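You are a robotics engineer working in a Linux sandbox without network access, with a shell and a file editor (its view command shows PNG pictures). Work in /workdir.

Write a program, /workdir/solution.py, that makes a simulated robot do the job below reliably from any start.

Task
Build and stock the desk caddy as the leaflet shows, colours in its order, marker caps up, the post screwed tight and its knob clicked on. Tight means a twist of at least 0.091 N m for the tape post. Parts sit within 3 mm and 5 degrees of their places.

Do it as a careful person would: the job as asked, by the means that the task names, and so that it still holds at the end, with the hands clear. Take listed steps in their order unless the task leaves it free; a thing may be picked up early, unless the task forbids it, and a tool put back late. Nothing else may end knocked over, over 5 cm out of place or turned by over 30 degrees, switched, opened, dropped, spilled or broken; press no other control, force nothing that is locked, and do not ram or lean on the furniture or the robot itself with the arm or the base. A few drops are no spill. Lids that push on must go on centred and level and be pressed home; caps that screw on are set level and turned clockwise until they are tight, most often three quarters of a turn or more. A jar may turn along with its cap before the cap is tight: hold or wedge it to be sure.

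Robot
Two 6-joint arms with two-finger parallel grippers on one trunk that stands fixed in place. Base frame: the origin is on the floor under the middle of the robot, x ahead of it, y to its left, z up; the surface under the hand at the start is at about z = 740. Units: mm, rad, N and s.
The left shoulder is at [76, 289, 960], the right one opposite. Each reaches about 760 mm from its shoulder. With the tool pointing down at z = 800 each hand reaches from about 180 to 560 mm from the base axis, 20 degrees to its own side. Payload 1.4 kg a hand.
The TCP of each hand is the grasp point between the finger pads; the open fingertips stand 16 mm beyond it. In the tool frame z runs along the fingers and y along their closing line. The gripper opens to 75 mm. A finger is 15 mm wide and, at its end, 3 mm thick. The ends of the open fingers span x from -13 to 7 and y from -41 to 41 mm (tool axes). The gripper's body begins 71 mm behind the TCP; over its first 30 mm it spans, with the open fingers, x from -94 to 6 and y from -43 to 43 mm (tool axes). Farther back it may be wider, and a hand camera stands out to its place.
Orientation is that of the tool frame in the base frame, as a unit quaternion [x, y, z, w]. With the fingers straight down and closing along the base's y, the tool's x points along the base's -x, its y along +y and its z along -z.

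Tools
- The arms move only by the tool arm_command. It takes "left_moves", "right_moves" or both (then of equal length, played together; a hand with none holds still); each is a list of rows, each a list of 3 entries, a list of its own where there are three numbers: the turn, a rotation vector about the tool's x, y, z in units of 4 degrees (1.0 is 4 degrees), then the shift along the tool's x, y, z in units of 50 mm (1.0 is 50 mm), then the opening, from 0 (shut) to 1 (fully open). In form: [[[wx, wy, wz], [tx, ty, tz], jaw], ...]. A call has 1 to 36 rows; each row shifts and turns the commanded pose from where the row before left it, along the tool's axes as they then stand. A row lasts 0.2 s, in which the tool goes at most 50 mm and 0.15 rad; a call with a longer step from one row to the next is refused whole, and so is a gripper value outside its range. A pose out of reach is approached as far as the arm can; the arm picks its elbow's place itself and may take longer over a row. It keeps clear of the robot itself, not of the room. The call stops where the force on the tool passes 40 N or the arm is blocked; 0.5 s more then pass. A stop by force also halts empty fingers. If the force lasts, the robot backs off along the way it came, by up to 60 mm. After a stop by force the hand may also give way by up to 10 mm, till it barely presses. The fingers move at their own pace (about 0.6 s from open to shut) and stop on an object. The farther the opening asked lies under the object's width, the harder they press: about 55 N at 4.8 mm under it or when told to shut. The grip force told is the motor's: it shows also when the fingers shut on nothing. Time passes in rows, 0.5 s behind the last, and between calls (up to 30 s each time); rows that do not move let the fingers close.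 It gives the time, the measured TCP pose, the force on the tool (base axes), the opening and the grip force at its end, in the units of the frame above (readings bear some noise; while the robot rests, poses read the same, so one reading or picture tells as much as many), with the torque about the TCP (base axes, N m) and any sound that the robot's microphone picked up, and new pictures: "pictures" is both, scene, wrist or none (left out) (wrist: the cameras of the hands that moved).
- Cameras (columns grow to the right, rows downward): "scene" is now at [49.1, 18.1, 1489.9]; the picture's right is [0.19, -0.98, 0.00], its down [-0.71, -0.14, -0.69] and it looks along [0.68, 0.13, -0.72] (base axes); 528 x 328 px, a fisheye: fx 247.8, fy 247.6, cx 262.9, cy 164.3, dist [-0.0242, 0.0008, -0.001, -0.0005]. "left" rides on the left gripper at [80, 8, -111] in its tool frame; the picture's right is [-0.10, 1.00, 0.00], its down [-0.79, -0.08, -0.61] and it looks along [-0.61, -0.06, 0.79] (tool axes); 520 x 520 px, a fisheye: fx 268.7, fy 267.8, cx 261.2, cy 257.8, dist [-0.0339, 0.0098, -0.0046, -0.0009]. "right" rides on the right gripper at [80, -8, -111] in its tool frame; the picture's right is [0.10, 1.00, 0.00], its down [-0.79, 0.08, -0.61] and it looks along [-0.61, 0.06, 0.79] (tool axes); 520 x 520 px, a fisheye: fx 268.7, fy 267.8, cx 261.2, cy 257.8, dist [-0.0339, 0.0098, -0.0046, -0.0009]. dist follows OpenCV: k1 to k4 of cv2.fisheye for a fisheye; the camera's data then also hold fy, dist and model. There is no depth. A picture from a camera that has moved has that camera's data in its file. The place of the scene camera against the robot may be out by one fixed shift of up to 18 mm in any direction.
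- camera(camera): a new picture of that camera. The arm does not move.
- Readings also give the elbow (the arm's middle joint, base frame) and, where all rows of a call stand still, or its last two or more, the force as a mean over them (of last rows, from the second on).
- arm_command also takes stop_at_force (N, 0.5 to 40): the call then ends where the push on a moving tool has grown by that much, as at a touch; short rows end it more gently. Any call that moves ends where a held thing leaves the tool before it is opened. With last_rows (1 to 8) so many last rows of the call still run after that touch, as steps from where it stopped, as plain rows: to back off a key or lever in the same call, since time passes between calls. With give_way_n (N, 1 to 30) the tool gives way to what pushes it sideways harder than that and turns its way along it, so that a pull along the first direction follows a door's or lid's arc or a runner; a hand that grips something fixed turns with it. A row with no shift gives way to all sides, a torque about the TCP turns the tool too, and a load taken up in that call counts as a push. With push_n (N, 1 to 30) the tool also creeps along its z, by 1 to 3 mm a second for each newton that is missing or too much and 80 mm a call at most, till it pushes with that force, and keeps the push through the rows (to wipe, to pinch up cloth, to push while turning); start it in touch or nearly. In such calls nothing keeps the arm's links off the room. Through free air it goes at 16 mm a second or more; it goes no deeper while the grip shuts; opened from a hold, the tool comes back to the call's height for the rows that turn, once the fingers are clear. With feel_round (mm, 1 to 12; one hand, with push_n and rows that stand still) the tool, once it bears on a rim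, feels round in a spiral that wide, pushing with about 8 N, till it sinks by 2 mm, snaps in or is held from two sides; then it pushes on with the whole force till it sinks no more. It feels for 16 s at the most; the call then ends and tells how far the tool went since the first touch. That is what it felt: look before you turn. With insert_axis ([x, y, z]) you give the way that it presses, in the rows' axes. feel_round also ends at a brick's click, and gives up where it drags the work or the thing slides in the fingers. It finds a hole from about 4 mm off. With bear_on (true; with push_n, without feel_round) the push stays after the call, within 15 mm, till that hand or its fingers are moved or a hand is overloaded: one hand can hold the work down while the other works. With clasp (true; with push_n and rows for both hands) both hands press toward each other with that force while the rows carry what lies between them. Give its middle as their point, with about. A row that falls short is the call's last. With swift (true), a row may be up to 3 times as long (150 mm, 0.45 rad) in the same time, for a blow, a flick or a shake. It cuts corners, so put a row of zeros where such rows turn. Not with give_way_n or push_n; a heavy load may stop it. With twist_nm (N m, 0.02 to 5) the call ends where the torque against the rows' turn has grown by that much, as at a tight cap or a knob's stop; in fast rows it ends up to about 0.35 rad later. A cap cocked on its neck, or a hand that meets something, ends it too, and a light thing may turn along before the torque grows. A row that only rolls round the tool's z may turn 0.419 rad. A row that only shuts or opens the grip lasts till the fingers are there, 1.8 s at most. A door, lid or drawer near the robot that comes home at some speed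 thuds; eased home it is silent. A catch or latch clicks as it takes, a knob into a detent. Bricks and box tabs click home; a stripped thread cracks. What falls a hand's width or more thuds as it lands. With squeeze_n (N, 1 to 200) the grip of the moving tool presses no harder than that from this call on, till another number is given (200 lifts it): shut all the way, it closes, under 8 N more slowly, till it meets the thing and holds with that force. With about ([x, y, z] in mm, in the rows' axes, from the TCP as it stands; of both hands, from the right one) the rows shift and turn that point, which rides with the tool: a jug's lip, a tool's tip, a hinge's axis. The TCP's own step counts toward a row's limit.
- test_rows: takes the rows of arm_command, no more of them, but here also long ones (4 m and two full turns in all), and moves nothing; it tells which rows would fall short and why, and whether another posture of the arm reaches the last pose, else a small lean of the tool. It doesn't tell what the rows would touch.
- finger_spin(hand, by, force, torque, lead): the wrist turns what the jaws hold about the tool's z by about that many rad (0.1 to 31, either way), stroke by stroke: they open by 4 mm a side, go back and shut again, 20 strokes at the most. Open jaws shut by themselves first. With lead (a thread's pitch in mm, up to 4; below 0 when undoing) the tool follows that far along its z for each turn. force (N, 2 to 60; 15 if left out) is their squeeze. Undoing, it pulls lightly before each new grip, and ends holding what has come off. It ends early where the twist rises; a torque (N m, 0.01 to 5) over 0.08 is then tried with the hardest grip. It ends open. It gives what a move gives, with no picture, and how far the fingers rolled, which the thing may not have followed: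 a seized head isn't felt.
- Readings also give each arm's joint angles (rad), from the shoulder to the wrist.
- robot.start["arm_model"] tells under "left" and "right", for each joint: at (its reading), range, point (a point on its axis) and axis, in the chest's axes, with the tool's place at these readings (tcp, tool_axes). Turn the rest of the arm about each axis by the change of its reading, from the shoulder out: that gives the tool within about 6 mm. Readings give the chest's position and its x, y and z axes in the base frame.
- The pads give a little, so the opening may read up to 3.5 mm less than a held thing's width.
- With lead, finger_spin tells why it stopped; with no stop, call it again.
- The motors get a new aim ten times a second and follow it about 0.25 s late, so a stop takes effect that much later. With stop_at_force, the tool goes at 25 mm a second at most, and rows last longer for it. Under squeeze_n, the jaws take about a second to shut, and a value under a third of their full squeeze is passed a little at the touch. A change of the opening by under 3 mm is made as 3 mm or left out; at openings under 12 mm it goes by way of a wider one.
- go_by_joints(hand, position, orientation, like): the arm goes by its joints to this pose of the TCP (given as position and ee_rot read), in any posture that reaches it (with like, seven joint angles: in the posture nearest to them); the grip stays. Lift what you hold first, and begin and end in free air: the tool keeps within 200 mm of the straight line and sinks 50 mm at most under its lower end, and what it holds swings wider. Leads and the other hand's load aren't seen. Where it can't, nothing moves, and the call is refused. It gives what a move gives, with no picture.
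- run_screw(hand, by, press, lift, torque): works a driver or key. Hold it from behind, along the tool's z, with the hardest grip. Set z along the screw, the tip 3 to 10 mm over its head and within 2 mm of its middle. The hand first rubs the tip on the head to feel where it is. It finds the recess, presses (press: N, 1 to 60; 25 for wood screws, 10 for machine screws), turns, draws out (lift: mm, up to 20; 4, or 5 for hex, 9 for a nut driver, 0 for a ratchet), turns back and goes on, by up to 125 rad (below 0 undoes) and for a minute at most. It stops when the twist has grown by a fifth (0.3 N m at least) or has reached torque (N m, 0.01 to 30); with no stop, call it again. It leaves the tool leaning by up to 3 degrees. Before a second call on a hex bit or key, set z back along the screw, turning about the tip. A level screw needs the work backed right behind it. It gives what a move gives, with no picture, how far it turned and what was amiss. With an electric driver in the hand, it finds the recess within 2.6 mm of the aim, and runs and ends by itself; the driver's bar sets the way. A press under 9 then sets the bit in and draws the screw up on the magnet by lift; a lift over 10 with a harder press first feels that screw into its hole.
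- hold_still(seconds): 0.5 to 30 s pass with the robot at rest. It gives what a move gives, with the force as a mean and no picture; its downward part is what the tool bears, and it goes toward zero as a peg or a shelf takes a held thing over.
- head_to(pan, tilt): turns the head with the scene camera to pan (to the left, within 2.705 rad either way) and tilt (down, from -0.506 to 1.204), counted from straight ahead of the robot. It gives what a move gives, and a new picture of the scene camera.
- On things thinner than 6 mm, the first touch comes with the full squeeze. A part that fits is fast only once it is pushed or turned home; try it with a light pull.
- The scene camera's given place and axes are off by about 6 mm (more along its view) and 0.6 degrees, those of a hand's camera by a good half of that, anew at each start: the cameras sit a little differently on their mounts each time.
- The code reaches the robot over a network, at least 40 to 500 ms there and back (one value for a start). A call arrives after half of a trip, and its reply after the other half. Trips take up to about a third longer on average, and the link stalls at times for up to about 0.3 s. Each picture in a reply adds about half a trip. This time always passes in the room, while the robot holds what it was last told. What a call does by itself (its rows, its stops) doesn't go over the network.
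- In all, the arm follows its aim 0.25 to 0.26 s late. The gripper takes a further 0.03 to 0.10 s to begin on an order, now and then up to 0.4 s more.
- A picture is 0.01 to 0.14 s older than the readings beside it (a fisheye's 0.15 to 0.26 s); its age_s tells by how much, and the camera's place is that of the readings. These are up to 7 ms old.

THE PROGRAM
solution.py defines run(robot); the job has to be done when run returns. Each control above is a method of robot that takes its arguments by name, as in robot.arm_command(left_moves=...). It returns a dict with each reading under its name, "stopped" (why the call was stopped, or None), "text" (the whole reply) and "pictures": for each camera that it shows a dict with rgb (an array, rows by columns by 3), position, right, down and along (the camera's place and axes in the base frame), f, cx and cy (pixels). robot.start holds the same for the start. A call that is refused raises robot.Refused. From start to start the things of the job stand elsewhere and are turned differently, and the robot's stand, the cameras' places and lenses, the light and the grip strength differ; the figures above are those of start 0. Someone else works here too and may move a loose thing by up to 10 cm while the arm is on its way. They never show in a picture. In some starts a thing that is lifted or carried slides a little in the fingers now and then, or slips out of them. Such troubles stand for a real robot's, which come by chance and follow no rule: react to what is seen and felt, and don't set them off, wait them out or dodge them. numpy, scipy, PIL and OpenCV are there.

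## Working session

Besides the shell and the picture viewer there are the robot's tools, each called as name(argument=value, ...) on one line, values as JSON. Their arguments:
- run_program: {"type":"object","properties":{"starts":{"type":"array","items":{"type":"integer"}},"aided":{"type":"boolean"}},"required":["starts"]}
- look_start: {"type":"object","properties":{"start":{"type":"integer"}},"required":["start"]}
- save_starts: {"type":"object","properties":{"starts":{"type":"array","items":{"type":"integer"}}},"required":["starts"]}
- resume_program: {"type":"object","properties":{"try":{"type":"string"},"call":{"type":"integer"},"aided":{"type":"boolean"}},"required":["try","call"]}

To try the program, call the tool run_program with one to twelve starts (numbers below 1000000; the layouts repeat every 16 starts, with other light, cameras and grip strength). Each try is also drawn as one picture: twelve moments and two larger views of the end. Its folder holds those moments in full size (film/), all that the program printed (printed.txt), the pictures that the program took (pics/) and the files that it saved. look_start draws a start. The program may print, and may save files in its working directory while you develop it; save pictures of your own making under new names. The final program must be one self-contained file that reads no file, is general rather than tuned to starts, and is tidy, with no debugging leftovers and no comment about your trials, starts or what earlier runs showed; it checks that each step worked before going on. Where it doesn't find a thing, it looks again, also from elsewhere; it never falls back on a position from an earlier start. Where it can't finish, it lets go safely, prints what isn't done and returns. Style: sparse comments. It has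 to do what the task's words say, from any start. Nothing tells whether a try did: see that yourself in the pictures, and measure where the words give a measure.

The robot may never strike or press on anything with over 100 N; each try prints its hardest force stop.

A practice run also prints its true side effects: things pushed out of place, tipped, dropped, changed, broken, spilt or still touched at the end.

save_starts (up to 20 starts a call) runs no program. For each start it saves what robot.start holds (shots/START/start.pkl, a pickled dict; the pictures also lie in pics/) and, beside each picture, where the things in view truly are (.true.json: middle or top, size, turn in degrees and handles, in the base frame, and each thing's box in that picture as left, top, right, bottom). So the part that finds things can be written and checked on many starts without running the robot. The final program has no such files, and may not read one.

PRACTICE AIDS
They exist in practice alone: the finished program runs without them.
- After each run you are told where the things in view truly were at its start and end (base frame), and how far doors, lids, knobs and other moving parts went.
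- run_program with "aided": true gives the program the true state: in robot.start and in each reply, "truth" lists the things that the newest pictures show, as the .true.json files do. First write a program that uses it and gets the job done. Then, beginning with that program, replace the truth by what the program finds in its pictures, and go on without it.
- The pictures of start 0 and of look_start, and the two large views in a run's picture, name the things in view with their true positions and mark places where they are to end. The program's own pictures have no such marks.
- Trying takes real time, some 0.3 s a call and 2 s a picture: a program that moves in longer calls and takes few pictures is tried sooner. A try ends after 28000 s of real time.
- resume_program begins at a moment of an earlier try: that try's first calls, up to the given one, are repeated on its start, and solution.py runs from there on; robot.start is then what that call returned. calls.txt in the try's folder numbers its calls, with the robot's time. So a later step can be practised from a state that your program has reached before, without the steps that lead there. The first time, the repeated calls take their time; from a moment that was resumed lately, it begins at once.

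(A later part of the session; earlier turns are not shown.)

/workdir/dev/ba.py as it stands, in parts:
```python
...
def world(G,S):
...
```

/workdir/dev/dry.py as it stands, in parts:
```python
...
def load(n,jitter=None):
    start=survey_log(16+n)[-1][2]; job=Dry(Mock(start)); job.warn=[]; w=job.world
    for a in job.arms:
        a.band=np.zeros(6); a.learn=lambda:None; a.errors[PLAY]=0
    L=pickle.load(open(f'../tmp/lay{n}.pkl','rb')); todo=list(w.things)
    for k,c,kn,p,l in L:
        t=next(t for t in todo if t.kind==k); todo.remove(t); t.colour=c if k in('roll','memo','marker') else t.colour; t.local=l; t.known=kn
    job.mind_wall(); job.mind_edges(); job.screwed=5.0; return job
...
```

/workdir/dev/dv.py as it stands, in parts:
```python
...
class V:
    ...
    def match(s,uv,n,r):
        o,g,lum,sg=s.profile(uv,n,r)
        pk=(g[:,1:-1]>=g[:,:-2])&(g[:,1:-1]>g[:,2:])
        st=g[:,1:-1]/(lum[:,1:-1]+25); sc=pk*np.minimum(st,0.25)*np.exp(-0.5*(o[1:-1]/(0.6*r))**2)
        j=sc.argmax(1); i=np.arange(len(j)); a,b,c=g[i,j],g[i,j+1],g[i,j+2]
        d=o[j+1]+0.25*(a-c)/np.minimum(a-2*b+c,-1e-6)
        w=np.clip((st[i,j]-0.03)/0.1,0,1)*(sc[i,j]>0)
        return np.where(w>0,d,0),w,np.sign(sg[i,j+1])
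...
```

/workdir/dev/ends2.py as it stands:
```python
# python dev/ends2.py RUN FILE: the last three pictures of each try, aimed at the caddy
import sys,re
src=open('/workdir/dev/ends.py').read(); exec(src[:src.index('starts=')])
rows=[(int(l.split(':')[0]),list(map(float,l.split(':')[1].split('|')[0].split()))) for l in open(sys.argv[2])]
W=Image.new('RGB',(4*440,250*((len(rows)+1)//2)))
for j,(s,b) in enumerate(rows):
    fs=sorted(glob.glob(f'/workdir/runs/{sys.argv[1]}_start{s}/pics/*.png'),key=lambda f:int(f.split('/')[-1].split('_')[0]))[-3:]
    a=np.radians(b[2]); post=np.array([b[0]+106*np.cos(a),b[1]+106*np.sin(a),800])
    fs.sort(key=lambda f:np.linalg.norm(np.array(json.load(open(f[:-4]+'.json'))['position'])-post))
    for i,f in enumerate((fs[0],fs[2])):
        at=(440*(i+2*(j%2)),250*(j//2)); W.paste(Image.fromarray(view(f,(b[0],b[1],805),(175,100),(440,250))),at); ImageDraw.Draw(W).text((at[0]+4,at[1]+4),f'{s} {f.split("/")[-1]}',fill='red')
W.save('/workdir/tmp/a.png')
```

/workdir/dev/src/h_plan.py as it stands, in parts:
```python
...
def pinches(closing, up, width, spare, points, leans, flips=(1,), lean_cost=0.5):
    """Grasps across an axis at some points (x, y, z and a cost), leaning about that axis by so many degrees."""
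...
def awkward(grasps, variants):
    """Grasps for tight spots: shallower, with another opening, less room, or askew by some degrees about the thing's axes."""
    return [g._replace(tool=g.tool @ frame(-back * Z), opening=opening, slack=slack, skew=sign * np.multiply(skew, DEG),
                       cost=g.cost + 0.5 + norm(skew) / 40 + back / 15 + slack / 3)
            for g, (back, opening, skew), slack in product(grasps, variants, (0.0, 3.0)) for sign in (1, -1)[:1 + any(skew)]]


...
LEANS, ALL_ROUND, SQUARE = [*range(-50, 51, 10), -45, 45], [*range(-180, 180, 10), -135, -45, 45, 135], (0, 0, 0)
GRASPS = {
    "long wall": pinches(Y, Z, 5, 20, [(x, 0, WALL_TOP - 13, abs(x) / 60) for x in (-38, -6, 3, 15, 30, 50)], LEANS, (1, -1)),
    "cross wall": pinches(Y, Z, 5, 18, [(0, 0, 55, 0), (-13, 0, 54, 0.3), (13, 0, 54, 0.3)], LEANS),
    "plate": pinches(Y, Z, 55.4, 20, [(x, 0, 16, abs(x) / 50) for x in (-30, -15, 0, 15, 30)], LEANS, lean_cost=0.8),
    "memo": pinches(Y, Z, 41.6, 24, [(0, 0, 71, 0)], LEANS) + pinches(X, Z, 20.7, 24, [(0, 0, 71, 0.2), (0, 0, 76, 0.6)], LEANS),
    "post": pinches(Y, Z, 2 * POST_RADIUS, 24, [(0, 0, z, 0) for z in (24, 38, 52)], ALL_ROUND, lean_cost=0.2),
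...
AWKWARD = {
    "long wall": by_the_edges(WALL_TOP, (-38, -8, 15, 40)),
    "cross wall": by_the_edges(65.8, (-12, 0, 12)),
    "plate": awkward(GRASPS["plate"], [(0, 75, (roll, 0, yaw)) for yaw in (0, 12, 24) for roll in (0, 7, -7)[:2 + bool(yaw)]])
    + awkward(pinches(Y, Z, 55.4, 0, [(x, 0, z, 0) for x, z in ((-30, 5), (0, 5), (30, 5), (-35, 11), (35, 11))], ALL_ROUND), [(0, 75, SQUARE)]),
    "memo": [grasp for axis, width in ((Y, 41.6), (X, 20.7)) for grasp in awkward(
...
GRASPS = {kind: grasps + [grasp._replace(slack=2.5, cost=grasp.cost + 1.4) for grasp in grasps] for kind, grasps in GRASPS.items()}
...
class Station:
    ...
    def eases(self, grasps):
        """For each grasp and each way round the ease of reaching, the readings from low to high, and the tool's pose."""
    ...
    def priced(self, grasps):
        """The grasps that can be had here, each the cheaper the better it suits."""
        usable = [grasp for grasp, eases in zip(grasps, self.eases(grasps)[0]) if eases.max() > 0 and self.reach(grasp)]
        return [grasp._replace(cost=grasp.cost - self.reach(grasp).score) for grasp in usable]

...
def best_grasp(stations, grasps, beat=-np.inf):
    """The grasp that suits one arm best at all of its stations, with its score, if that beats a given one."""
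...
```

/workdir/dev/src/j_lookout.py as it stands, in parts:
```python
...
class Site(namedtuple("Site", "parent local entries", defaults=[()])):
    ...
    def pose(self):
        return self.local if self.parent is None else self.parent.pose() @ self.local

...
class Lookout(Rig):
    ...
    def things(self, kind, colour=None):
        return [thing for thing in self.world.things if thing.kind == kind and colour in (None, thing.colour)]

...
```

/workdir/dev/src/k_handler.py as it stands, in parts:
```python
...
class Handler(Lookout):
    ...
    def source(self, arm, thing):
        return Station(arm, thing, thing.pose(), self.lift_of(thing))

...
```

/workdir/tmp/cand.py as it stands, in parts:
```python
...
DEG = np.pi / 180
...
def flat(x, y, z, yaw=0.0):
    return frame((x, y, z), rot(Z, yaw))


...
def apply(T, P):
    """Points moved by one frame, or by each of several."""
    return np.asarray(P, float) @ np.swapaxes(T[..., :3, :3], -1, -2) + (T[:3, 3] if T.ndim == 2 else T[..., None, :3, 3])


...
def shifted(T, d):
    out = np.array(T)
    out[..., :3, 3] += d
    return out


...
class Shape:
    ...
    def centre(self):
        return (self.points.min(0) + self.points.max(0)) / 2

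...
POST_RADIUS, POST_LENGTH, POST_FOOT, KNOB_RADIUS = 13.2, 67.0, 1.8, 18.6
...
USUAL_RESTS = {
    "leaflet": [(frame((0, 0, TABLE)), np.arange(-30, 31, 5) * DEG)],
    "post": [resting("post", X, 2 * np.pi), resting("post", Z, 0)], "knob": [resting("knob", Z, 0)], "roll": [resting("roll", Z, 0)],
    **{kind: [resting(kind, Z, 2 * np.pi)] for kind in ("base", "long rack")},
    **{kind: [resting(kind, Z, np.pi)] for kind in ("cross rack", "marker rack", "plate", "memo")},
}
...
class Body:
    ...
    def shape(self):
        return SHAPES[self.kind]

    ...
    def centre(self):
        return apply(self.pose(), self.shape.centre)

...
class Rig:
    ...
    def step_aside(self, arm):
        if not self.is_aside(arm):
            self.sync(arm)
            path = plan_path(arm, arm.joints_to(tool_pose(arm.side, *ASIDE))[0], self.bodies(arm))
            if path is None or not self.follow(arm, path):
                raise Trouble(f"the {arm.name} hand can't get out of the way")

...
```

```bash
cd /workdir/dev; sed -n 1,75p src/b_parts.py; grep -n -B2 -A28 "def finger\|def palm" src/b_parts.py; cat src/f_arm.py | sed -n 1,149p
```

```text
# ---------------------------------------------------------------- parts

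TABLE = 740.0
BASE_TOP, GROOVE_FLOOR, GROOVE_X, GROOVE_Y, STUD_X = 13.5, 7.5, -37.3, 25.0, 106.5
WALL_TOP, SLOTS = 56.8, (-81.7, -52.6, -23.6, 81.7)
HOLES = (-32.0, 0.0, 32.0)
RACK_FLOOR, LONG_RACK, CROSS_RACK, MARKER_RACK = 4.0, (-21, 21), (-57, -19, 19, 57), (-46, 0, 46)
POST_RADIUS, POST_LENGTH, POST_FOOT, KNOB_RADIUS = 13.2, 67.0, 1.8, 18.6
ROLL_HEIGHT, MARKER_RADIUS = 15.0, 6.45
LEAFLET_SIZE, LEAFLET_LEAN, LEAFLET_DEPTH = (427.0, 304.0), 29.5 * DEG, 192.0
PALETTES = {"roll": ("black", "orange", "purple", "white"), "memo": ("pink", "yellow"), "marker": ("blue", "green", "red")}
# Where the leaflet's panels draw the parts of a kind, in the order of their places on the caddy.
DRAWN = {
    "roll": [[(-21.8, 131.7), (-21.8, 146.7), (79.8, 135.3), (79.8, 150)]],
    "memo": [[(18.8, 66.3), (26.8, 64.7)], [(116.8, 46.3), (127.2, 46.3)]],
    "marker": [[(-64.5, 62.3), (-55.8, 61.3), (-47.2, 59.7)], [(36.8, 69.7), (46.5, 68), (55.5, 66)]],
}
UPRIGHT = (X, Z, -Y)
FULL_OPENING = 75.0
DECK_CORNER, MAST = (165, 430, 860), (-50, 0)
DECK = Solid(corners((-100, -DECK_CORNER[1], TABLE), DECK_CORNER))
CAMERA_SOLIDS = [Solid(corners((70, -22, -134), (104, 22, -99))), Solid(rod((-15, 0, -116), (85, 0, -116), 12))]


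def base_shape():
    shape = Shape().box((-141, -48, 0), (141, 48, BASE_TOP))
    for y in (-GROOVE_Y, GROOVE_Y):
        shape.prism(rectangle((GROOVE_X - 94.1, y - 3.1), (GROOVE_X + 94.1, y + 3.1)), 0, BASE_TOP, hole=True)
    shape.lathe([(3, BASE_TOP), (3, 23), (0.8, 26)], STUD_X)
    return shape.paint(grid(np.linspace(-132, 132, 12), (-40, -10, 10, 40), [BASE_TOP]), Z)


def long_wall_shape():
    outline, top = [(-93.5, 0), (93.5, 0), (93.5, WALL_TOP)], WALL_TOP
    for x in SLOTS[::-1]:
        outline += [(x + 4.5, top), (x + 3, top - 1.5), (x + 3, 31.6), (x - 3, 31.6), (x - 3, top - 1.5), (x - 4.5, top)]
    shape = Shape().prism(outline + [(-93.5, top)], -2.5, 2.5, UPRIGHT).fill(corners((-93.5, -2.5, 0), (93.5, 2.5, 31.6)))
    for a, b in zip((-96.5,) + SLOTS, SLOTS + (96.5,)):
        shape.fill(corners((a + 3, -2.5, 30), (b - 3, 2.5, top)))
    for side in (-1, 1):
        shape.paint(grid((-88, -67, -38, -8, 15, 40, 67, 88), [2.5 * side], (22, 45)), side * Y)
    return shape.paint(grid((-67, -38, -8, 15, 40, 67), [0], [top]), Z)


def cross_wall_shape():
    arch = [(39 * np.cos(a), 51.4 + 14.4 * np.sin(a)) for a in np.linspace(0, np.pi, 19)]
    outline = [(-39, 0)]
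    for x in (-GROOVE_Y, GROOVE_Y):
        outline += [(x - 3.05, 0), (x - 3.05, 26), (x + 3.05, 26), (x + 3.05, 0)]
    shape = Shape().prism(outline + [(39, 0)] + arch, -2.5, 2.5, UPRIGHT)
    shape.fill([(x, y, z) for x, z in arch[::2] + [(-39, 26), (39, 26)] for y in (-2.5, 2.5)])
    for a, b in ((-39, -28.05), (-21.95, 21.95), (28.05, 39)):
        shape.fill(corners((a, -2.5, 0), (b, 2.5, 28)))
    for side in (-1, 1):
        shape.paint(grid((-30, -10, 10, 30), [2.5 * side], (36, 52)), side * Y)
    return shape.paint(np.array([(x, 0, z) for x, z in arch[5:14:2]]), Z)


def rack_shape(x, y, z, grooves=(), reach=0.0):
    shape = Shape().box((-x, -y, 0), (x, y, z))
    for at in grooves:
        shape.prism(rectangle((-reach, at - 3), (reach, at + 3)), 0, z, hole=True)
    top = np.r_[grid(np.linspace(5 - x, x - 5, 6), (5 - y, y - 5), [z]), grid((5 - x, x - 5), np.linspace(5 - y, y - 5, 5), [z])]
    return shape.paint(top, Z)


def plate_shape():
    half = [(21.5, 0), (21.5, 6.3), (27.7, 6.3), (27.7, 16)]
    shape = Shape().prism(half + [(-y, z) for y, z in half[::-1]], -49.5, 49.5, (Y, Z, X))
    shape.fill(corners((-49.5, -27.7, 6.3), (49.5, 27.7, 16))).fill(corners((-49.5, -21.5, 0), (49.5, 21.5, 7)))
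    for x in HOLES:
        shape.circle(7.2, 16, 1, x, hole=True).circle(7.2, 0, -1, x, hole=True)
    shape.paint(grid((-43, -16, 16, 43), (-14, 14), [0]), -Z)
    return shape.paint(np.r_[grid((-43, -21, 0, 21, 43), (-21, 21), [16]), grid((-16, 16), [0], [16])], Z)

123-
124-
125:def finger_shape(side):
126-    """One finger of the shut hand, in the tool's axes."""
127-    inner, outer = [(5.3, 0, 16), (7, 0, -2), (6.4, 3.4, -53)], [(6.2, 2.7, 16), (6.2, 7.6, -11.4), (6.5, 22.7, -48.6)]
128-    back = [(-3.2, 0, 16), (-15.4, 0, 3.3), (-37.3, 1.5, -21.2)]
129-    inner, outer, back = (np.array(P, float) * (1, side, 1) for P in (inner, outer, back))
130-    shape = Shape()
131-    for P, normal in ((outer, side * Y), (back, -side * Y), (inner, -side * Y)):
132-        for a, b in zip(P, P[1:]):
133-            shape.line(a, b, normal, normal if P is back else X)
134-    shape.line(inner[0], outer[0], X, X, 1.0)
135-    shape.fill(np.r_[inner[:2], outer[:2], back[:2], np.array([(-3.2, 2.7, 16), (7, 0, -11), (-28, 0, -11), (-28, 6, -11)]) * (1, side, 1)])
136-    root = [(7, 0, -2), (6.2, 7.6, -11.4), (-28, 0, -11), (-28, 6, -11), (6.5, 4, -60), (6.5, 25, -60), (6.5, 22.7, -48.6), (-70, 4, -60),
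137-            (-62, 25, -60), (-60, 3, -47), (-60, 12, -47)]
138-    shape.fill(np.array(root) * (1, side, 1))
139-    return shape.fill(corners((-96, 3 * side, -72), (5, 26 * side, -55)))
140-
141-
142:def palm_shape():
143-    shape = Shape().fill(corners((-96, -44, -84), (7, 44, -61))).fill(rod((-44, 0, -80), (-44, 0, -200), 32))
144-    shape.solids += CAMERA_SOLIDS
145-    return shape.fill(corners((-96, -18, -104), (-70, 18, -80)))
146-
147-
148-LEAFLET_PLANE = frame(R=rot(Y, LEAFLET_LEAN) @ np.array([-Y, Z, -X]).T)
149-SHAPES = {
150-    "base": base_shape(), "long wall": long_wall_shape(), "cross wall": cross_wall_shape(), "plate": plate_shape(),
151-    "post": post_shape(), "knob": knob_shape(), "roll": roll_shape(), "memo": memo_shape(), "marker": marker_shape(),
152-    "long rack": rack_shape(103, 38, 15.3, LONG_RACK, 94), "cross rack": rack_shape(48.2, 74.2, 15, CROSS_RACK, 39.5),
153-    "marker rack": rack_shape(69.5, 21.8, 34.3),
154-    "leaflet": leaflet_shape(), "left finger": finger_shape(-1), "right finger": finger_shape(1), "palm": palm_shape(),
155-}
156-
157-
158-def resting(kind, up, period):
159-    """The pose of a part that rests on the table at the origin with one of its axes up, and the turns to try."""
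160-    shape = SHAPES[kind]
161-    R = np.eye(3) if up[2] > 0.5 else rot(X, np.pi) if up[2] < -0.5 else rot(np.cross(up, Z), np.pi / 2)
162-    place = -R @ shape.centre * (1, 1, 0) + (TABLE - (shape.points @ R[2]).min()) * Z
163-    return frame(place, R), np.arange(0, period + 1e-6, (6 if shape.radius > 80 else 12) * DEG)
164-
165-
166-USUAL_RESTS = {
167-    "leaflet": [(frame((0, 0, TABLE)), np.arange(-30, 31, 5) * DEG)],
168-    "post": [resting("post", X, 2 * np.pi), resting("post", Z, 0)], "knob": [resting("knob", Z, 0)], "roll": [resting("roll", Z, 0)],
169-    **{kind: [resting(kind, Z, 2 * np.pi)] for kind in ("base", "long rack")},
170-    **{kind: [resting(kind, Z, np.pi)] for kind in ("cross rack", "marker rack", "plate", "memo")},
# ---------------------------------------------------------------- the arms

FRICTION_BAND = np.array([4.6, 14.5, 8, 5.3, 7.2, 7.4]) * 1e-3
STIFFNESS = np.array([80.0, 80, 80, 40, 15, 15])
OFFSETS, FLEX, PLAY, STAND, WANDER = (slice(6 * i, 6 * i + 6) for i in range(5))
WANDER_SPREAD = np.array([0.08, 0.05, 0.05, 0.1, 0.08, 0.08]) * DEG
BALL_RADIUS = 48.0
BALL = Solid(BALL_RADIUS * unit(grid(*[(-1, 0, 1)] * 3)))


def read_pose(reply, name):
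    return frame(reply[name + "_position"], Rotation.from_quat(reply[name + "_ee_rot"]).as_matrix())


def camera_pose(data):
    u, _, vt = np.linalg.svd(np.array([data["right"], data["down"], data["along"]], float).T)
    return frame(data["position"], u @ vt)


class Arm:
    """Where a hand truly is: its joint readings, corrected by errors that the pictures reveal."""

    def __init__(self, world, name, start):
        self.world, self.name, self.side = world, name, 1 if name == "left" else -1
        self.errors = np.zeros(30)
        self.errors[FLEX] = np.array([0, 0.04, 0.04, 0.5, 0.9, 0]) * DEG
        self.errors[PLAY] = np.array([-0.16, -0.04, 0, 0, -0.04, -0.05]) * DEG
        self.at = world.enrol(self, np.r_[np.array([1, 1, 1, 2.5, 2, 2.5, 0, 0.06, 0.08, 0.25, 0.6, 0.5]) * DEG,
                                          np.full(6, 0.03 * DEG), loose(9, 9, 0.5, 0.01), WANDER_SPREAD])
        self.lag, self.push, self.trim, self.band = np.zeros(6), np.zeros(6), np.zeros(6), FRICTION_BAND
        self.command, self.jaw, self.held, self.grasp, self.berth = read_pose(start, name), FULL_OPENING, None, None, 2.0
        self.mishaps = []
        self.q = self.aim = joints_for(self.side, self.command)[0]
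        mount = inverse(read_pose(start, name)) @ camera_pose(start["pictures"][name])
        self.camera = Body(world, "camera", None, self, mount, loose(2.8, 2.8, 0.35, 0.35))
        self.fingers = [Body(world, kind, None, self, np.eye(4)) for kind in ("left finger", "right finger")]
        self.palm = Body(world, "palm", None, self, np.eye(4))
        self.read(start)
        world.arms.append(self)

    def read(self, reply):
        q = joints_for(self.side, read_pose(reply, self.name))[0]
        self.lag = np.clip(self.lag + (q - self.q) / 0.003, -1, 1)
        self.unsettle(np.exp(-np.maximum(np.abs(q - self.q) - 0.001, 0) / 0.02))
        self.q, self.width = q, reply[self.name + "_gripper_width"]
        self.force, self.torque = np.array(reply[self.name + "_force"]), np.array(reply[self.name + "_wrist_torque"])
        self.grip = reply[self.name + "_grip_force"]  #D
        for finger, sign in zip(self.fingers, (-1, 1)):
            finger.local = frame(sign * self.width / 2 * Y)
        self.cached = None

    def unsettle(self, kept, more=1.0):
        at = slice(self.at.start + WANDER.start, self.at.stop)
        self.errors[WANDER] *= kept
        self.world.forget(at, kept * np.ones(6), more * WANDER_SPREAD * np.sqrt(1 - kept ** 2))
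        self.cached = None

    def nudge(self, d):
        self.errors += d
        self.cached = None

    def stand(self):
        return frame(shoulder(self.side)) @ motion(self.errors[STAND]) @ frame(-shoulder(self.side))

    def bias(self, q):
        return self.errors[OFFSETS] + self.errors[FLEX] * joint_loads(self.side, q)

    def true_pose(self, q):
        return self.stand() @ linkage(self.side, q + self.bias(q))[0]

    def joints_to(self, T):
        """The angles at which the tool truly has this pose, and the stretch left."""
        q, spare = joints_for(self.side, inverse(self.stand()) @ T)
        return q - self.bias(q - self.bias(q)), spare

    def state(self):
        if self.cached is None:
            loads = joint_loads(self.side, self.q)
            T, points, axes = linkage(self.side, self.angles() + self.bias(self.q))
            stand = self.stand()
            points, axes = apply(stand, points), axes @ stand[:3, :3].T
            J = np.r_[np.cross(points, axes).T, axes.T]
            self.cached = stand @ T, np.c_[J, J * loads, J * self.lag, adjoint(frame(shoulder(self.side))), J]
        return self.cached

    def pose(self):
        return self.state()[0]

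    def jacobian(self):
        J = np.zeros((6, len(self.world.covariance)))
        J[:, self.at] = self.state()[1]
        return J

    def balls(self, q):
        """The centres of balls that cover the links between the shoulder and the hand."""
        _, P, axes = linkage(self.side, q + self.bias(q))
        elbow, wrist, hand = P[..., 2, :], P[..., 3, :], P[..., 4, :]
        bend = elbow + FOREARM[0] * spin(2, -self.side * q[..., 0]) @ spin(1, q[..., 1] + q[..., 2]) @ X
        centres = [P[..., 1, :] + t * (elbow - P[..., 1, :]) for t in (0.4, 0.6, 0.8, 1)] + [wrist, hand]
        centres += [wrist + t * (bend - wrist) for t in (0.2, 0.4, 0.6, 0.8, 1)] + [hand + 58 * self.side * axes[..., 4, :]]
        return apply(self.stand(), np.stack(centres, -2))

    def solids(self):
        """The convex bodies of the whole arm, each with its owner and pose."""
        hand = [(body, solid, body.pose()) for body in self.fingers + [self.palm] for solid in body.shape.solids]
        return hand + [(self, BALL, frame(centre)) for centre in self.balls(self.q)]

    def blockers(self, picture):
        if picture.camera is self.camera:
            return [entry + (1.5,) for entry in self.solids() if entry[0] is not self and entry[1] not in CAMERA_SOLIDS]
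        return [entry + (4.0,) for entry in self.solids()]

    def mishaps_at(self, tools):
        """How often things have gone wrong lately with the tool about at each of some poses."""
        return sum((norm(tools[:, :3, 3] - T[:3, 3]) < 30) & ((tools[:, :3, :3] * T[:3, :3]).sum((1, 2)) > 2.9) for T in self.mishaps)

    def angles(self):
        """The readings, corrected by the joints' present play."""
        return self.q + self.errors[PLAY] * self.lag + self.errors[WANDER]

    def lead(self, qs, newtons=0.0):
        """The poses to command so that the joints go through these angles in spite of play and friction, pressing down if held up."""
        poses, last = [], self.angles()
        for q in qs:
            self.push = np.where(np.abs(q - last) > 0.0007, np.sign(q - last), 0.6 * self.push)
            self.aim, last = q - self.errors[PLAY] * np.where(np.abs(self.push) == 1, self.push, self.lag) - self.errors[WANDER], q
            T, points, axes = linkage(self.side, q)
            strain = newtons * np.cross(axes, points - T[:3, 3])[:, 2] / 1000 / STIFFNESS
            poses.append(linkage(self.side, np.clip(self.aim + self.band * self.push + self.trim + strain, JOINT_LOW, JOINT_HIGH))[0])
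        return poses

    def learn(self):
        """Adapts the allowance for friction to where a free move has ended."""
        with open("learn.pkl", "ab") as f: pickle.dump((LOG["calls"], self.side, self.aim, self.q, self.push, self.band, self.trim), f)  #D
        miss = np.clip(self.aim - self.q, -0.01, 0.01) * (np.abs(self.push) == 1)
        self.band = np.clip(self.band + 0.04 * miss * self.push, 0.5 * FRICTION_BAND, 2 * FRICTION_BAND)
        self.trim += 0.04 * miss

    def rows(self, poses):
        """The rows that take the command through these poses."""
        rows = []
        for T in poses:
            start, step = self.command, twist(inverse(self.command) @ T)
            count = int(max(norm(step[:3]) / 49, norm(step[3:]) / 0.147)) + 1
            for k in range(count):
                following = blend(start, T, (k + 1) / count)
                step, self.command = twist(inverse(self.command) @ following), following
                rows.append([(step[3:] / (4 * DEG)).tolist(), (step[:3] / 50).tolist(), self.jaw / FULL_OPENING])
        return rows
```

```bash
cd /workdir/dev; cat > nd1.py <<'E'
from dry import *
job=load(10)
for arm in job.arms: job.step_aside(arm)
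post=job.things('post')[0]
print(post.pose(), [ (t.kind,t.centre().round()) for t in job.world.things if t.centre()[1]<-150])
def lie(x,y,yaw):
    T=flat(0,0,0,yaw)@USUAL_RESTS['post'][0][0]
    return shifted(T,np.append(np.array([x,y])-apply(T,post.shape.centre)[:2],0))
arm=job.arms[1]
for x in (175,180,185,190,195,200,210):
  row=[]
  for yaw in (0,180):
    T=lie(x,-372,0); a=np.arctan2(T[1,2],T[0,2]); post.local=lie(x,-372,np.pi/2-a+yaw*DEG)
    s=job.source(arm,post); G=GRASPS['post']+AWKWARD['post']
    e=s.eases(G)[0]; p=s.priced(G); row.append(((e.max(1)>0).sum(),len(p),min([g.cost for g in p],default=9)))
  print(x,row,post.pose()[:3,2])
E
python nd1.py; nproc
```

```text
[[   0.     -0.07   -1.    351.8 ]
 [   0.      1.     -0.07 -327.16]
 [   1.      0.      0.    753.2 ]
 [   0.      0.      0.      1.  ]] [('post', array([ 313., -330.,  753.])), ('knob', array([ 259., -199.,  750.])), ('roll', array([ 347., -227.,  748.])), ('roll', array([ 516., -356.,  748.])), ('marker rack', array([ 432., -276.,  757.])), ('marker', array([ 433., -322.,  805.])), ('marker', array([ 432., -275.,  805.])), ('marker', array([ 432., -229.,  805.]))]
175 [(np.int64(1405), 0, 9), (np.int64(1404), 0, 9)] [-0. -1.  0.]
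180 [(np.int64(1400), 0, 9), (np.int64(1400), 0, 9)] [-0. -1.  0.]
185 [(np.int64(1395), 0, 9), (np.int64(1396), 0, 9)] [-0. -1.  0.]
190 [(np.int64(1395), 6, np.float64(1.0507567947508103)), (np.int64(1396), 6, np.float64(1.0507567947508103))] [-0. -1.  0.]
195 [(np.int64(1392), 79, np.float64(0.6096729583552682)), (np.int64(1392), 79, np.float64(0.6097544887827739))] [-0. -1.  0.]
200 [(np.int64(1386), 155, np.float64(0.2083059281648938)), (np.int64(1384), 154, np.float64(0.20838603276562062))] [-0. -1.  0.]
210 [(np.int64(1381), 251, np.float64(0.20075679475080999)), (np.int64(1384), 251, np.float64(0.14125347690113377))] [-0. -1.  0.]
2
```

```bash
cd /workdir/dev; cat > nd2.py <<'E'
from dry import *
job=load(10)
for arm in job.arms: job.step_aside(arm)
allthings=list(job.world.things)
for kind in sys.argv[1:]:
    t=next(t for t in allthings if t.kind==kind)
    job.world.things[:]=[t]+[u for u in allthings if u.kind=='leaflet']
    yaws={'post':(0,12,25,45,65,90,115,135,155,168),'memo':(0,30,60,90,120,150),'plate':(0,30,60,90,120,150)}.get(kind,(0,))
    print(kind,'yaws',yaws)
    for x in (172,180,188,196,205,215):
        row=[]
        for y in (-440,-370,-300,-230,-150,-70,0):
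            s=''
            for yaw in yaws:
                T=flat(0,0,0,yaw*DEG+np.pi/2*(kind=='post'))@USUAL_RESTS[kind][0][0]
                t.local=shifted(T,np.append(np.array([x,y])-apply(T,t.shape.centre)[:2],0))
                G=GRASPS[kind]+AWKWARD[kind]; G=sorted(G,key=lambda g:g.cost)
                ok=any(best_grasp([job.source(arm,t)],G)[1] is not None for arm in job.arms[::-1])
                s+='.' if ok else 'X'
            row.append(s)
        print(x,*row,flush=True)
E
(timeout 500 python nd2.py roll knob memo plate > ../tmp/nd_a.txt 2>&1 &) ; timeout 500 python nd2.py post > ../tmp/nd_b.txt 2>&1; cat ../tmp/nd_a.txt ../tmp/nd_b.txt
```

```text
roll yaws (0,)
172 . . . . . . .
180 . . . . . . .
188 . . . . . . .
196 . . . . . . .
205 . . . . . . .
215 . . . . . . .
knob yaws (0,)
172 . . . . . . .
180 . . . . . . .
188 . . . . . . .
196 . . . . . . .
205 . . . . . . .
215 . . . . . . .
memo yaws (0, 30, 60, 90, 120, 150)
172 ...... .XX.XX .XX.XX .XX.XX .XX.XX .XX.XX .XX.XX
180 ...... .XX.XX .XX.XX .XX.XX .XX.XX .XX.XX .XX.XX
188 ...... ...... ...... ...... ...... ...... ......
196 ...... ...... ...... ...... ...... ...... ......
205 ...... ...... ...... ...... ...... ...... ......
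215 ...... ...... ...... ...... ...... ...... ......
```

```bash
cd /workdir; grep -h -A12 "is not where it was" runs/0[3-6]*/log.txt | grep "find again" | grep -v False | python -c "
import sys,re
R=[]
for l in sys.stdin:
    m=re.match(r'\[\d+\] find again (.*?) \(.*?\) \((.*)\)',l)
    if m:
        v=list(map(float,m.group(2).split())); R.append((round(v[3]),round(v[7]),round(v[11]),m.group(1)))
print(len(R)); print(sorted(R))
"; cat > tmp/ends63.txt <<E
468:468 19 -79|485 61 436 51|444 136 450 108 456 79 477 -24|466 28|460 59 466 27 472 -3|447 123 453 93|489 -85 489 -85 489 -84
469:487 32 -84|507 72 458 66|474 150 477 121 480 92 492 -13|485 39|481 71 485 39 489 7|475 136 478 107|498 -74 499 -74 499 -73
470:483 98 -85|454 132|487 53 477 158 474 187 472 216|482 105|479 137 482 105 485 73|472 201 475 172|494 -8 494 -7 494 -8 494 -7
471:545 -79 -87|568 -40 518 -43|539 39 540 11 542 -18 547 -123|544 -70|543 -38 545 -70 546 -102|539 25 540 -4|551 -186 552 -185 552 -185
472:419 -36 -96|398 4 448 -1|415 -80 426 25 429 54 432 82|421 -27|424 5 420 -27 418 -59|429 68 426 38|409 -142 408 -142 408 -141
473:500 105 -83|520 146 470 140|486 224 489 195 492 166 505 62|499 114|495 146 498 114 502 83|488 208 491 181|513 0 512 0 512 0
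475:532 -22 -95|560 12 510 17|527 -67 537 38 540 67 543 96|532 -14|535 18 532 -14 529 -46|541 82 538 53|522 -128 522 -128 522 -128
476:467 127 -99|497 160 448 168|460 83 477 187 481 216 486 245|469 135|473 166 468 135 464 103|482 229 478 203|450 22 450 23 451 22
477:470 -36 -96|499 -1 449 3|481 82 479 53 476 24 466 -81|471 -29|473 4 471 -28 468 -61|480 67 477 39|460 -143 461 -142 461 -143
478:464 100 -102|448 142|483 188 489 216 477 159 454 57|465 107|472 139 465 107 458 76|485 201 479 174|442 -4 443 -4 442 -3 443 -3
479:421 64 -88|394 100|422 19 419 124 418 154 417 183|421 71|420 103 421 72 421 39|417 168 418 138|425 -43 425 -42 425 -42 425 -42
E
python dev/err.py tmp/ends63.txt; python dev/ends2.py 063 tmp/ends63.txt
```

```text
46
[(186, 98, 740, 'yellow memo'), (188, 99, 740, 'yellow memo'), (188, 99, 740, 'yellow memo'), (231, -331, 740, 'orange roll'), (282, -439, 740, 'white roll'), (290, -92, 740, 'orange roll'), (316, 538, 766, 'purple roll'), (323, -232, 740, 'purple roll'), (341, -301, 740, 'orange roll'), (348, 163, 751, 'plate'), (348, 164, 749, 'plate'), (349, 164, 749, 'plate'), (350, 164, 749, 'plate'), (364, 491, 740, 'plate'), (376, -304, 740, 'purple roll'), (395, 780, 748, 'cross wall'), (401, -344, 740, 'purple roll'), (401, -133, 742, 'purple roll'), (403, -134, 745, 'purple roll'), (403, 6, 744, 'long wall'), (404, 9, 745, 'long wall'), (405, 9, 745, 'long wall'), (415, -237, 740, 'black roll'), (422, -172, 740, 'purple roll'), (423, -333, 740, 'purple roll'), (450, -341, 740, 'white roll'), (510, -157, 753, 'post'), (514, -309, 753, 'post'), (530, -21, 740, 'base'), (535, -361, 753, 'post'), (545, -88, 740, 'base'), (545, -87, 740, 'base'), (545, -87, 740, 'base'), (545, -86, 740, 'base'), (545, -86, 740, 'base'), (545, -85, 740, 'base'), (566, 17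, 747, 'long wall'), (602, -289, 740, 'black roll'), (667, -453, 740, 'knob'), (667, -446, 740, 'knob'), (668, -454, 740, 'knob'), (668, -452, 740, 'knob'), (670, -453, 740, 'knob'), (670, -449, 740, 'knob'), (671, -452, 740, 'knob'), (671, -444, 740, 'knob')]
468 cross x -0.4 -0.9 -0.3 -0.5 | plate (-1.0 -0.2) | mk (-0.5  0.1) ( 0.0 -0.4) (-1.4 -0.5) | memo (-1.6  0.2) (-0.1  0.1) | worst 1.7
469 cross x  0.3  0.3  0.5  0.9 | plate ( 1.1 -1.2) | mk ( 0.8 -1.6) ( 1.1 -1.2) ( 1.3 -0.8) | memo (-0.2 -0.3) (-0.1 -0.6) | worst 1.8
470 cross x  0.5  0.4  0.6  0.8 | plate ( 1.2 -0.3) | mk ( 1.0 -0.2) ( 1.2 -0.3) ( 1.3 -0.4) | memo ( 0.9 -1.1) ( 1.0 -0.9) | worst 1.4
471 cross x  0.9 -0.2 -0.2 -0.4 | plate (-0.8 -0.5) | mk (-0.8  0.4) (-0.7  0.5) (-0.7 -0.3) | memo ( 0.3 -0.0) ( 0.2 -0.7) | worst 1.2
472 cross x  0.3 -0.7 -0.5 -0.2 | plate (-0.9  1.0) | mk (-1.0  0.7) (-0.8  0.1) (-0.8  1.4) | memo (-0.0 -0.9) ( 1.1 -0.8) | worst 1.6
473 cross x -0.8 -0.8 -0.6 -1.1 | plate (-0.8  0.1) | mk (-1.1 -0.1) (-0.9 -0.9) (-1.7 -0.6) | memo ( 0.8  0.3) (-1.1  0.1) | worst 1.8
475 cross x  0.5  0.5  0.7  0.9 | plate ( 0.3 -0.7) | mk ( 0.1 -0.7) ( 0.3 -0.7) ( 0.4 -0.8) | memo ( 0.1 -0.6) ( 0.2 -1.0) | worst 1.2
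476 cross x -0.5 -0.2  0.1  0.2 | plate ( 0.0  0.7) | mk ( 0.8 -0.2) ( 0.2 -0.3) ( 0.4  0.8) | memo ( 1.4 -1.3) (-1.4 -1.2) | worst 1.9
477 cross x  0.5  0.4  0.6  0.8 | plate ( 1.2  0.3) | mk ( 0.1 -0.8) ( 0.2  0.2) ( 1.3  0.4) | memo ( 1.0  0.1) ( 0.1 -0.2) | worst 1.6
478 cross x  0.3 -0.1  0.5 -0.3 | plate ( 1.2 -0.5) | mk ( 0.4 -0.3) ( 1.2 -0.5) ( 1.0 -0.9) | memo ( 1.3 -0.5) (-0.1 -0.7) | worst 1.6
479 cross x -0.1 -0.1  0.9  0.6 | plate ( 1.3  0.3) | mk ( 1.2  0.4) ( 0.3  0.3) ( 1.2 -0.9) | memo ( 0.4 -0.2) ( 1.3 -0.3) | worst 1.5
cross x4, plate, markers x3, memos x2, rolls
mean
[[ 0.1 -0.1  0.2  0.1  0.2  0.1  0.2  0.2  0.4  0.1 -0.3]
 [ 0.2  0.1  0.1 -0.2 -0.1 -0.2 -0.3 -0.2 -0.4 -0.6  0.3]]

sd
[[0.5 0.5 0.5 0.6 0.9 0.8 0.7 1.1 0.8 0.8 0.4]
 [0.3 0.3 0.4 0.5 0.6 0.6 0.5 0.7 0.5 0.4 0.4]]
```

```bash
cd /workdir/dev; cat > nd3.py <<'E'
from dry import *
job=load(10)
for arm in job.arms: job.step_aside(arm)
post=job.things('post')[0]
job.world.things[:]=[post]+[u for u in job.world.things if u.kind=='leaflet']
base=pinches(Y, Z, 2 * POST_RADIUS, 24, [(0, 0, z, 0) for z in (24,38,52)], (70,90,110), lean_cost=0.2)
V={'old5':[(5,41,SQUARE)],'5/35':[(5,35,SQUARE)],'5/36+7':[(5,36,7*Z)],'6/35':[(6,35,SQUARE)],'4/36+7':[(4,36,7*Z)],'48/15':[(5,48,15*X)],'60/30':[(4,60,30*X)]}
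arm=job.arms[1]
for y in (-372,-150):
 for yaw in (0,10,-10,20):
  for x in (174,179,184,189):
    T=flat(0,0,0,yaw*DEG+np.pi/2)@USUAL_RESTS['post'][0][0]
    post.local=shifted(T,np.append(np.array([x,y])-apply(T,post.shape.centre)[:2],0))
    s=job.source(arm,post); row=[]
    for k,v in V.items():
        p=s.priced(awkward(base,v)); row.append('%s:%d/%d'%(k,sum(g.slack==0 for g in p),sum(g.slack>0 for g in p)))
    print(y,yaw,x,*row,flush=True)
E
timeout 280 python nd3.py
```

```text
-372 0 174 old5:0/0 5/35:0/0 5/36+7:0/0 6/35:0/0 4/36+7:0/0 48/15:0/0 60/30:0/0
-372 0 179 old5:0/0 5/35:0/0 5/36+7:0/0 6/35:0/0 4/36+7:0/0 48/15:0/0 60/30:0/0
-372 0 184 old5:0/0 5/35:0/3 5/36+7:0/3 6/35:0/3 4/36+7:0/0 48/15:0/0 60/30:0/0
-372 0 189 old5:0/3 5/35:0/9 5/36+7:6/12 6/35:0/9 4/36+7:0/12 48/15:0/0 60/30:0/0
-372 10 174 old5:0/0 5/35:0/0 5/36+7:0/0 6/35:0/0 4/36+7:0/0 48/15:0/0 60/30:0/0
-372 10 179 old5:0/0 5/35:0/0 5/36+7:0/0 6/35:0/0 4/36+7:0/0 48/15:0/0 60/30:0/0
-372 10 184 old5:0/0 5/35:0/2 5/36+7:0/0 6/35:0/2 4/36+7:0/0 48/15:0/0 60/30:0/0
-372 10 189 old5:0/2 5/35:0/6 5/36+7:0/2 6/35:0/6 4/36+7:0/2 48/15:0/0 60/30:0/0
-372 -10 174 old5:0/0 5/35:0/0 5/36+7:0/0 6/35:0/0 4/36+7:0/0 48/15:0/0 60/30:0/0
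-372 -10 179 old5:0/0 5/35:0/0 5/36+7:0/0 6/35:0/0 4/36+7:0/0 48/15:0/0 60/30:0/0
-372 -10 184 old5:0/0 5/35:0/4 5/36+7:0/6 6/35:0/5 4/36+7:0/5 48/15:0/0 60/30:0/0
-372 -10 189 old5:1/4 5/35:2/9 5/36+7:6/17 6/35:3/9 4/36+7:0/17 48/15:0/1 60/30:0/0
-372 20 174 old5:0/0 5/35:0/0 5/36+7:0/0 6/35:0/0 4/36+7:0/0 48/15:0/0 60/30:0/0
-372 20 179 old5:0/0 5/35:0/0 5/36+7:0/0 6/35:0/0 4/36+7:0/0 48/15:0/0 60/30:0/0
-372 20 184 old5:0/0 5/35:0/0 5/36+7:0/0 6/35:0/0 4/36+7:0/0 48/15:0/0 60/30:0/0
-372 20 189 old5:0/0 5/35:0/1 5/36+7:0/0 6/35:0/1 4/36+7:0/0 48/15:0/0 60/30:0/0
-150 0 174 old5:0/0 5/35:0/0 5/36+7:0/0 6/35:0/0 4/36+7:0/0 48/15:0/0 60/30:0/0
-150 0 179 old5:0/0 5/35:0/0 5/36+7:0/0 6/35:0/0 4/36+7:0/0 48/15:0/0 60/30:0/0
-150 0 184 old5:0/0 5/35:0/4 5/36+7:0/3 6/35:0/6 4/36+7:0/0 48/15:0/0 60/30:0/0
-150 0 189 old5:0/3 5/35:0/9 5/36+7:6/12 6/35:0/9 4/36+7:0/12 48/15:0/0 60/30:0/0
-150 10 174 old5:0/0 5/35:0/0 5/36+7:0/0 6/35:0/0 4/36+7:0/0 48/15:0/0 60/30:0/0
-150 10 179 old5:0/0 5/35:0/0 5/36+7:0/0 6/35:0/0 4/36+7:0/0 48/15:0/0 60/30:0/0
-150 10 184 old5:0/0 5/35:0/3 5/36+7:0/3 6/35:0/3 4/36+7:0/2 48/15:0/0 60/30:0/0
-150 10 189 old5:0/2 5/35:0/6 5/36+7:0/6 6/35:0/6 4/36+7:0/6 48/15:0/0 60/30:0/0
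-150 -10 174 old5:0/0 5/35:0/0 5/36+7:0/0 6/35:0/0 4/36+7:0/0 48/15:0/0 60/30:0/0
-150 -10 179 old5:0/0 5/35:0/0 5/36+7:0/0 6/35:0/0 4/36+7:0/0 48/15:0/0 60/30:0/0
-150 -10 184 old5:0/0 5/35:0/5 5/36+7:0/7 6/35:0/6 4/36+7:0/6 48/15:0/0 60/30:0/0
-150 -10 189 old5:1/5 5/35:2/9 5/36+7:6/18 6/35:3/9 4/36+7:0/18 48/15:0/1 60/30:0/0
-150 20 174 old5:0/0 5/35:0/0 5/36+7:0/0 6/35:0/0 4/36+7:0/0 48/15:0/0 60/30:0/0
-150 20 179 old5:0/0 5/35:0/1 5/36+7:0/0 6/35:0/1 4/36+7:0/0 48/15:0/0 60/30:0/0
-150 20 184 old5:0/0 5/35:0/2 5/36+7:0/2 6/35:0/2 4/36+7:0/0 48/15:0/0 60/30:0/0
-150 20 189 old5:0/0 5/35:0/3 5/36+7:0/4 6/35:0/3 4/36+7:0/2 48/15:0/0 60/30:0/0
```

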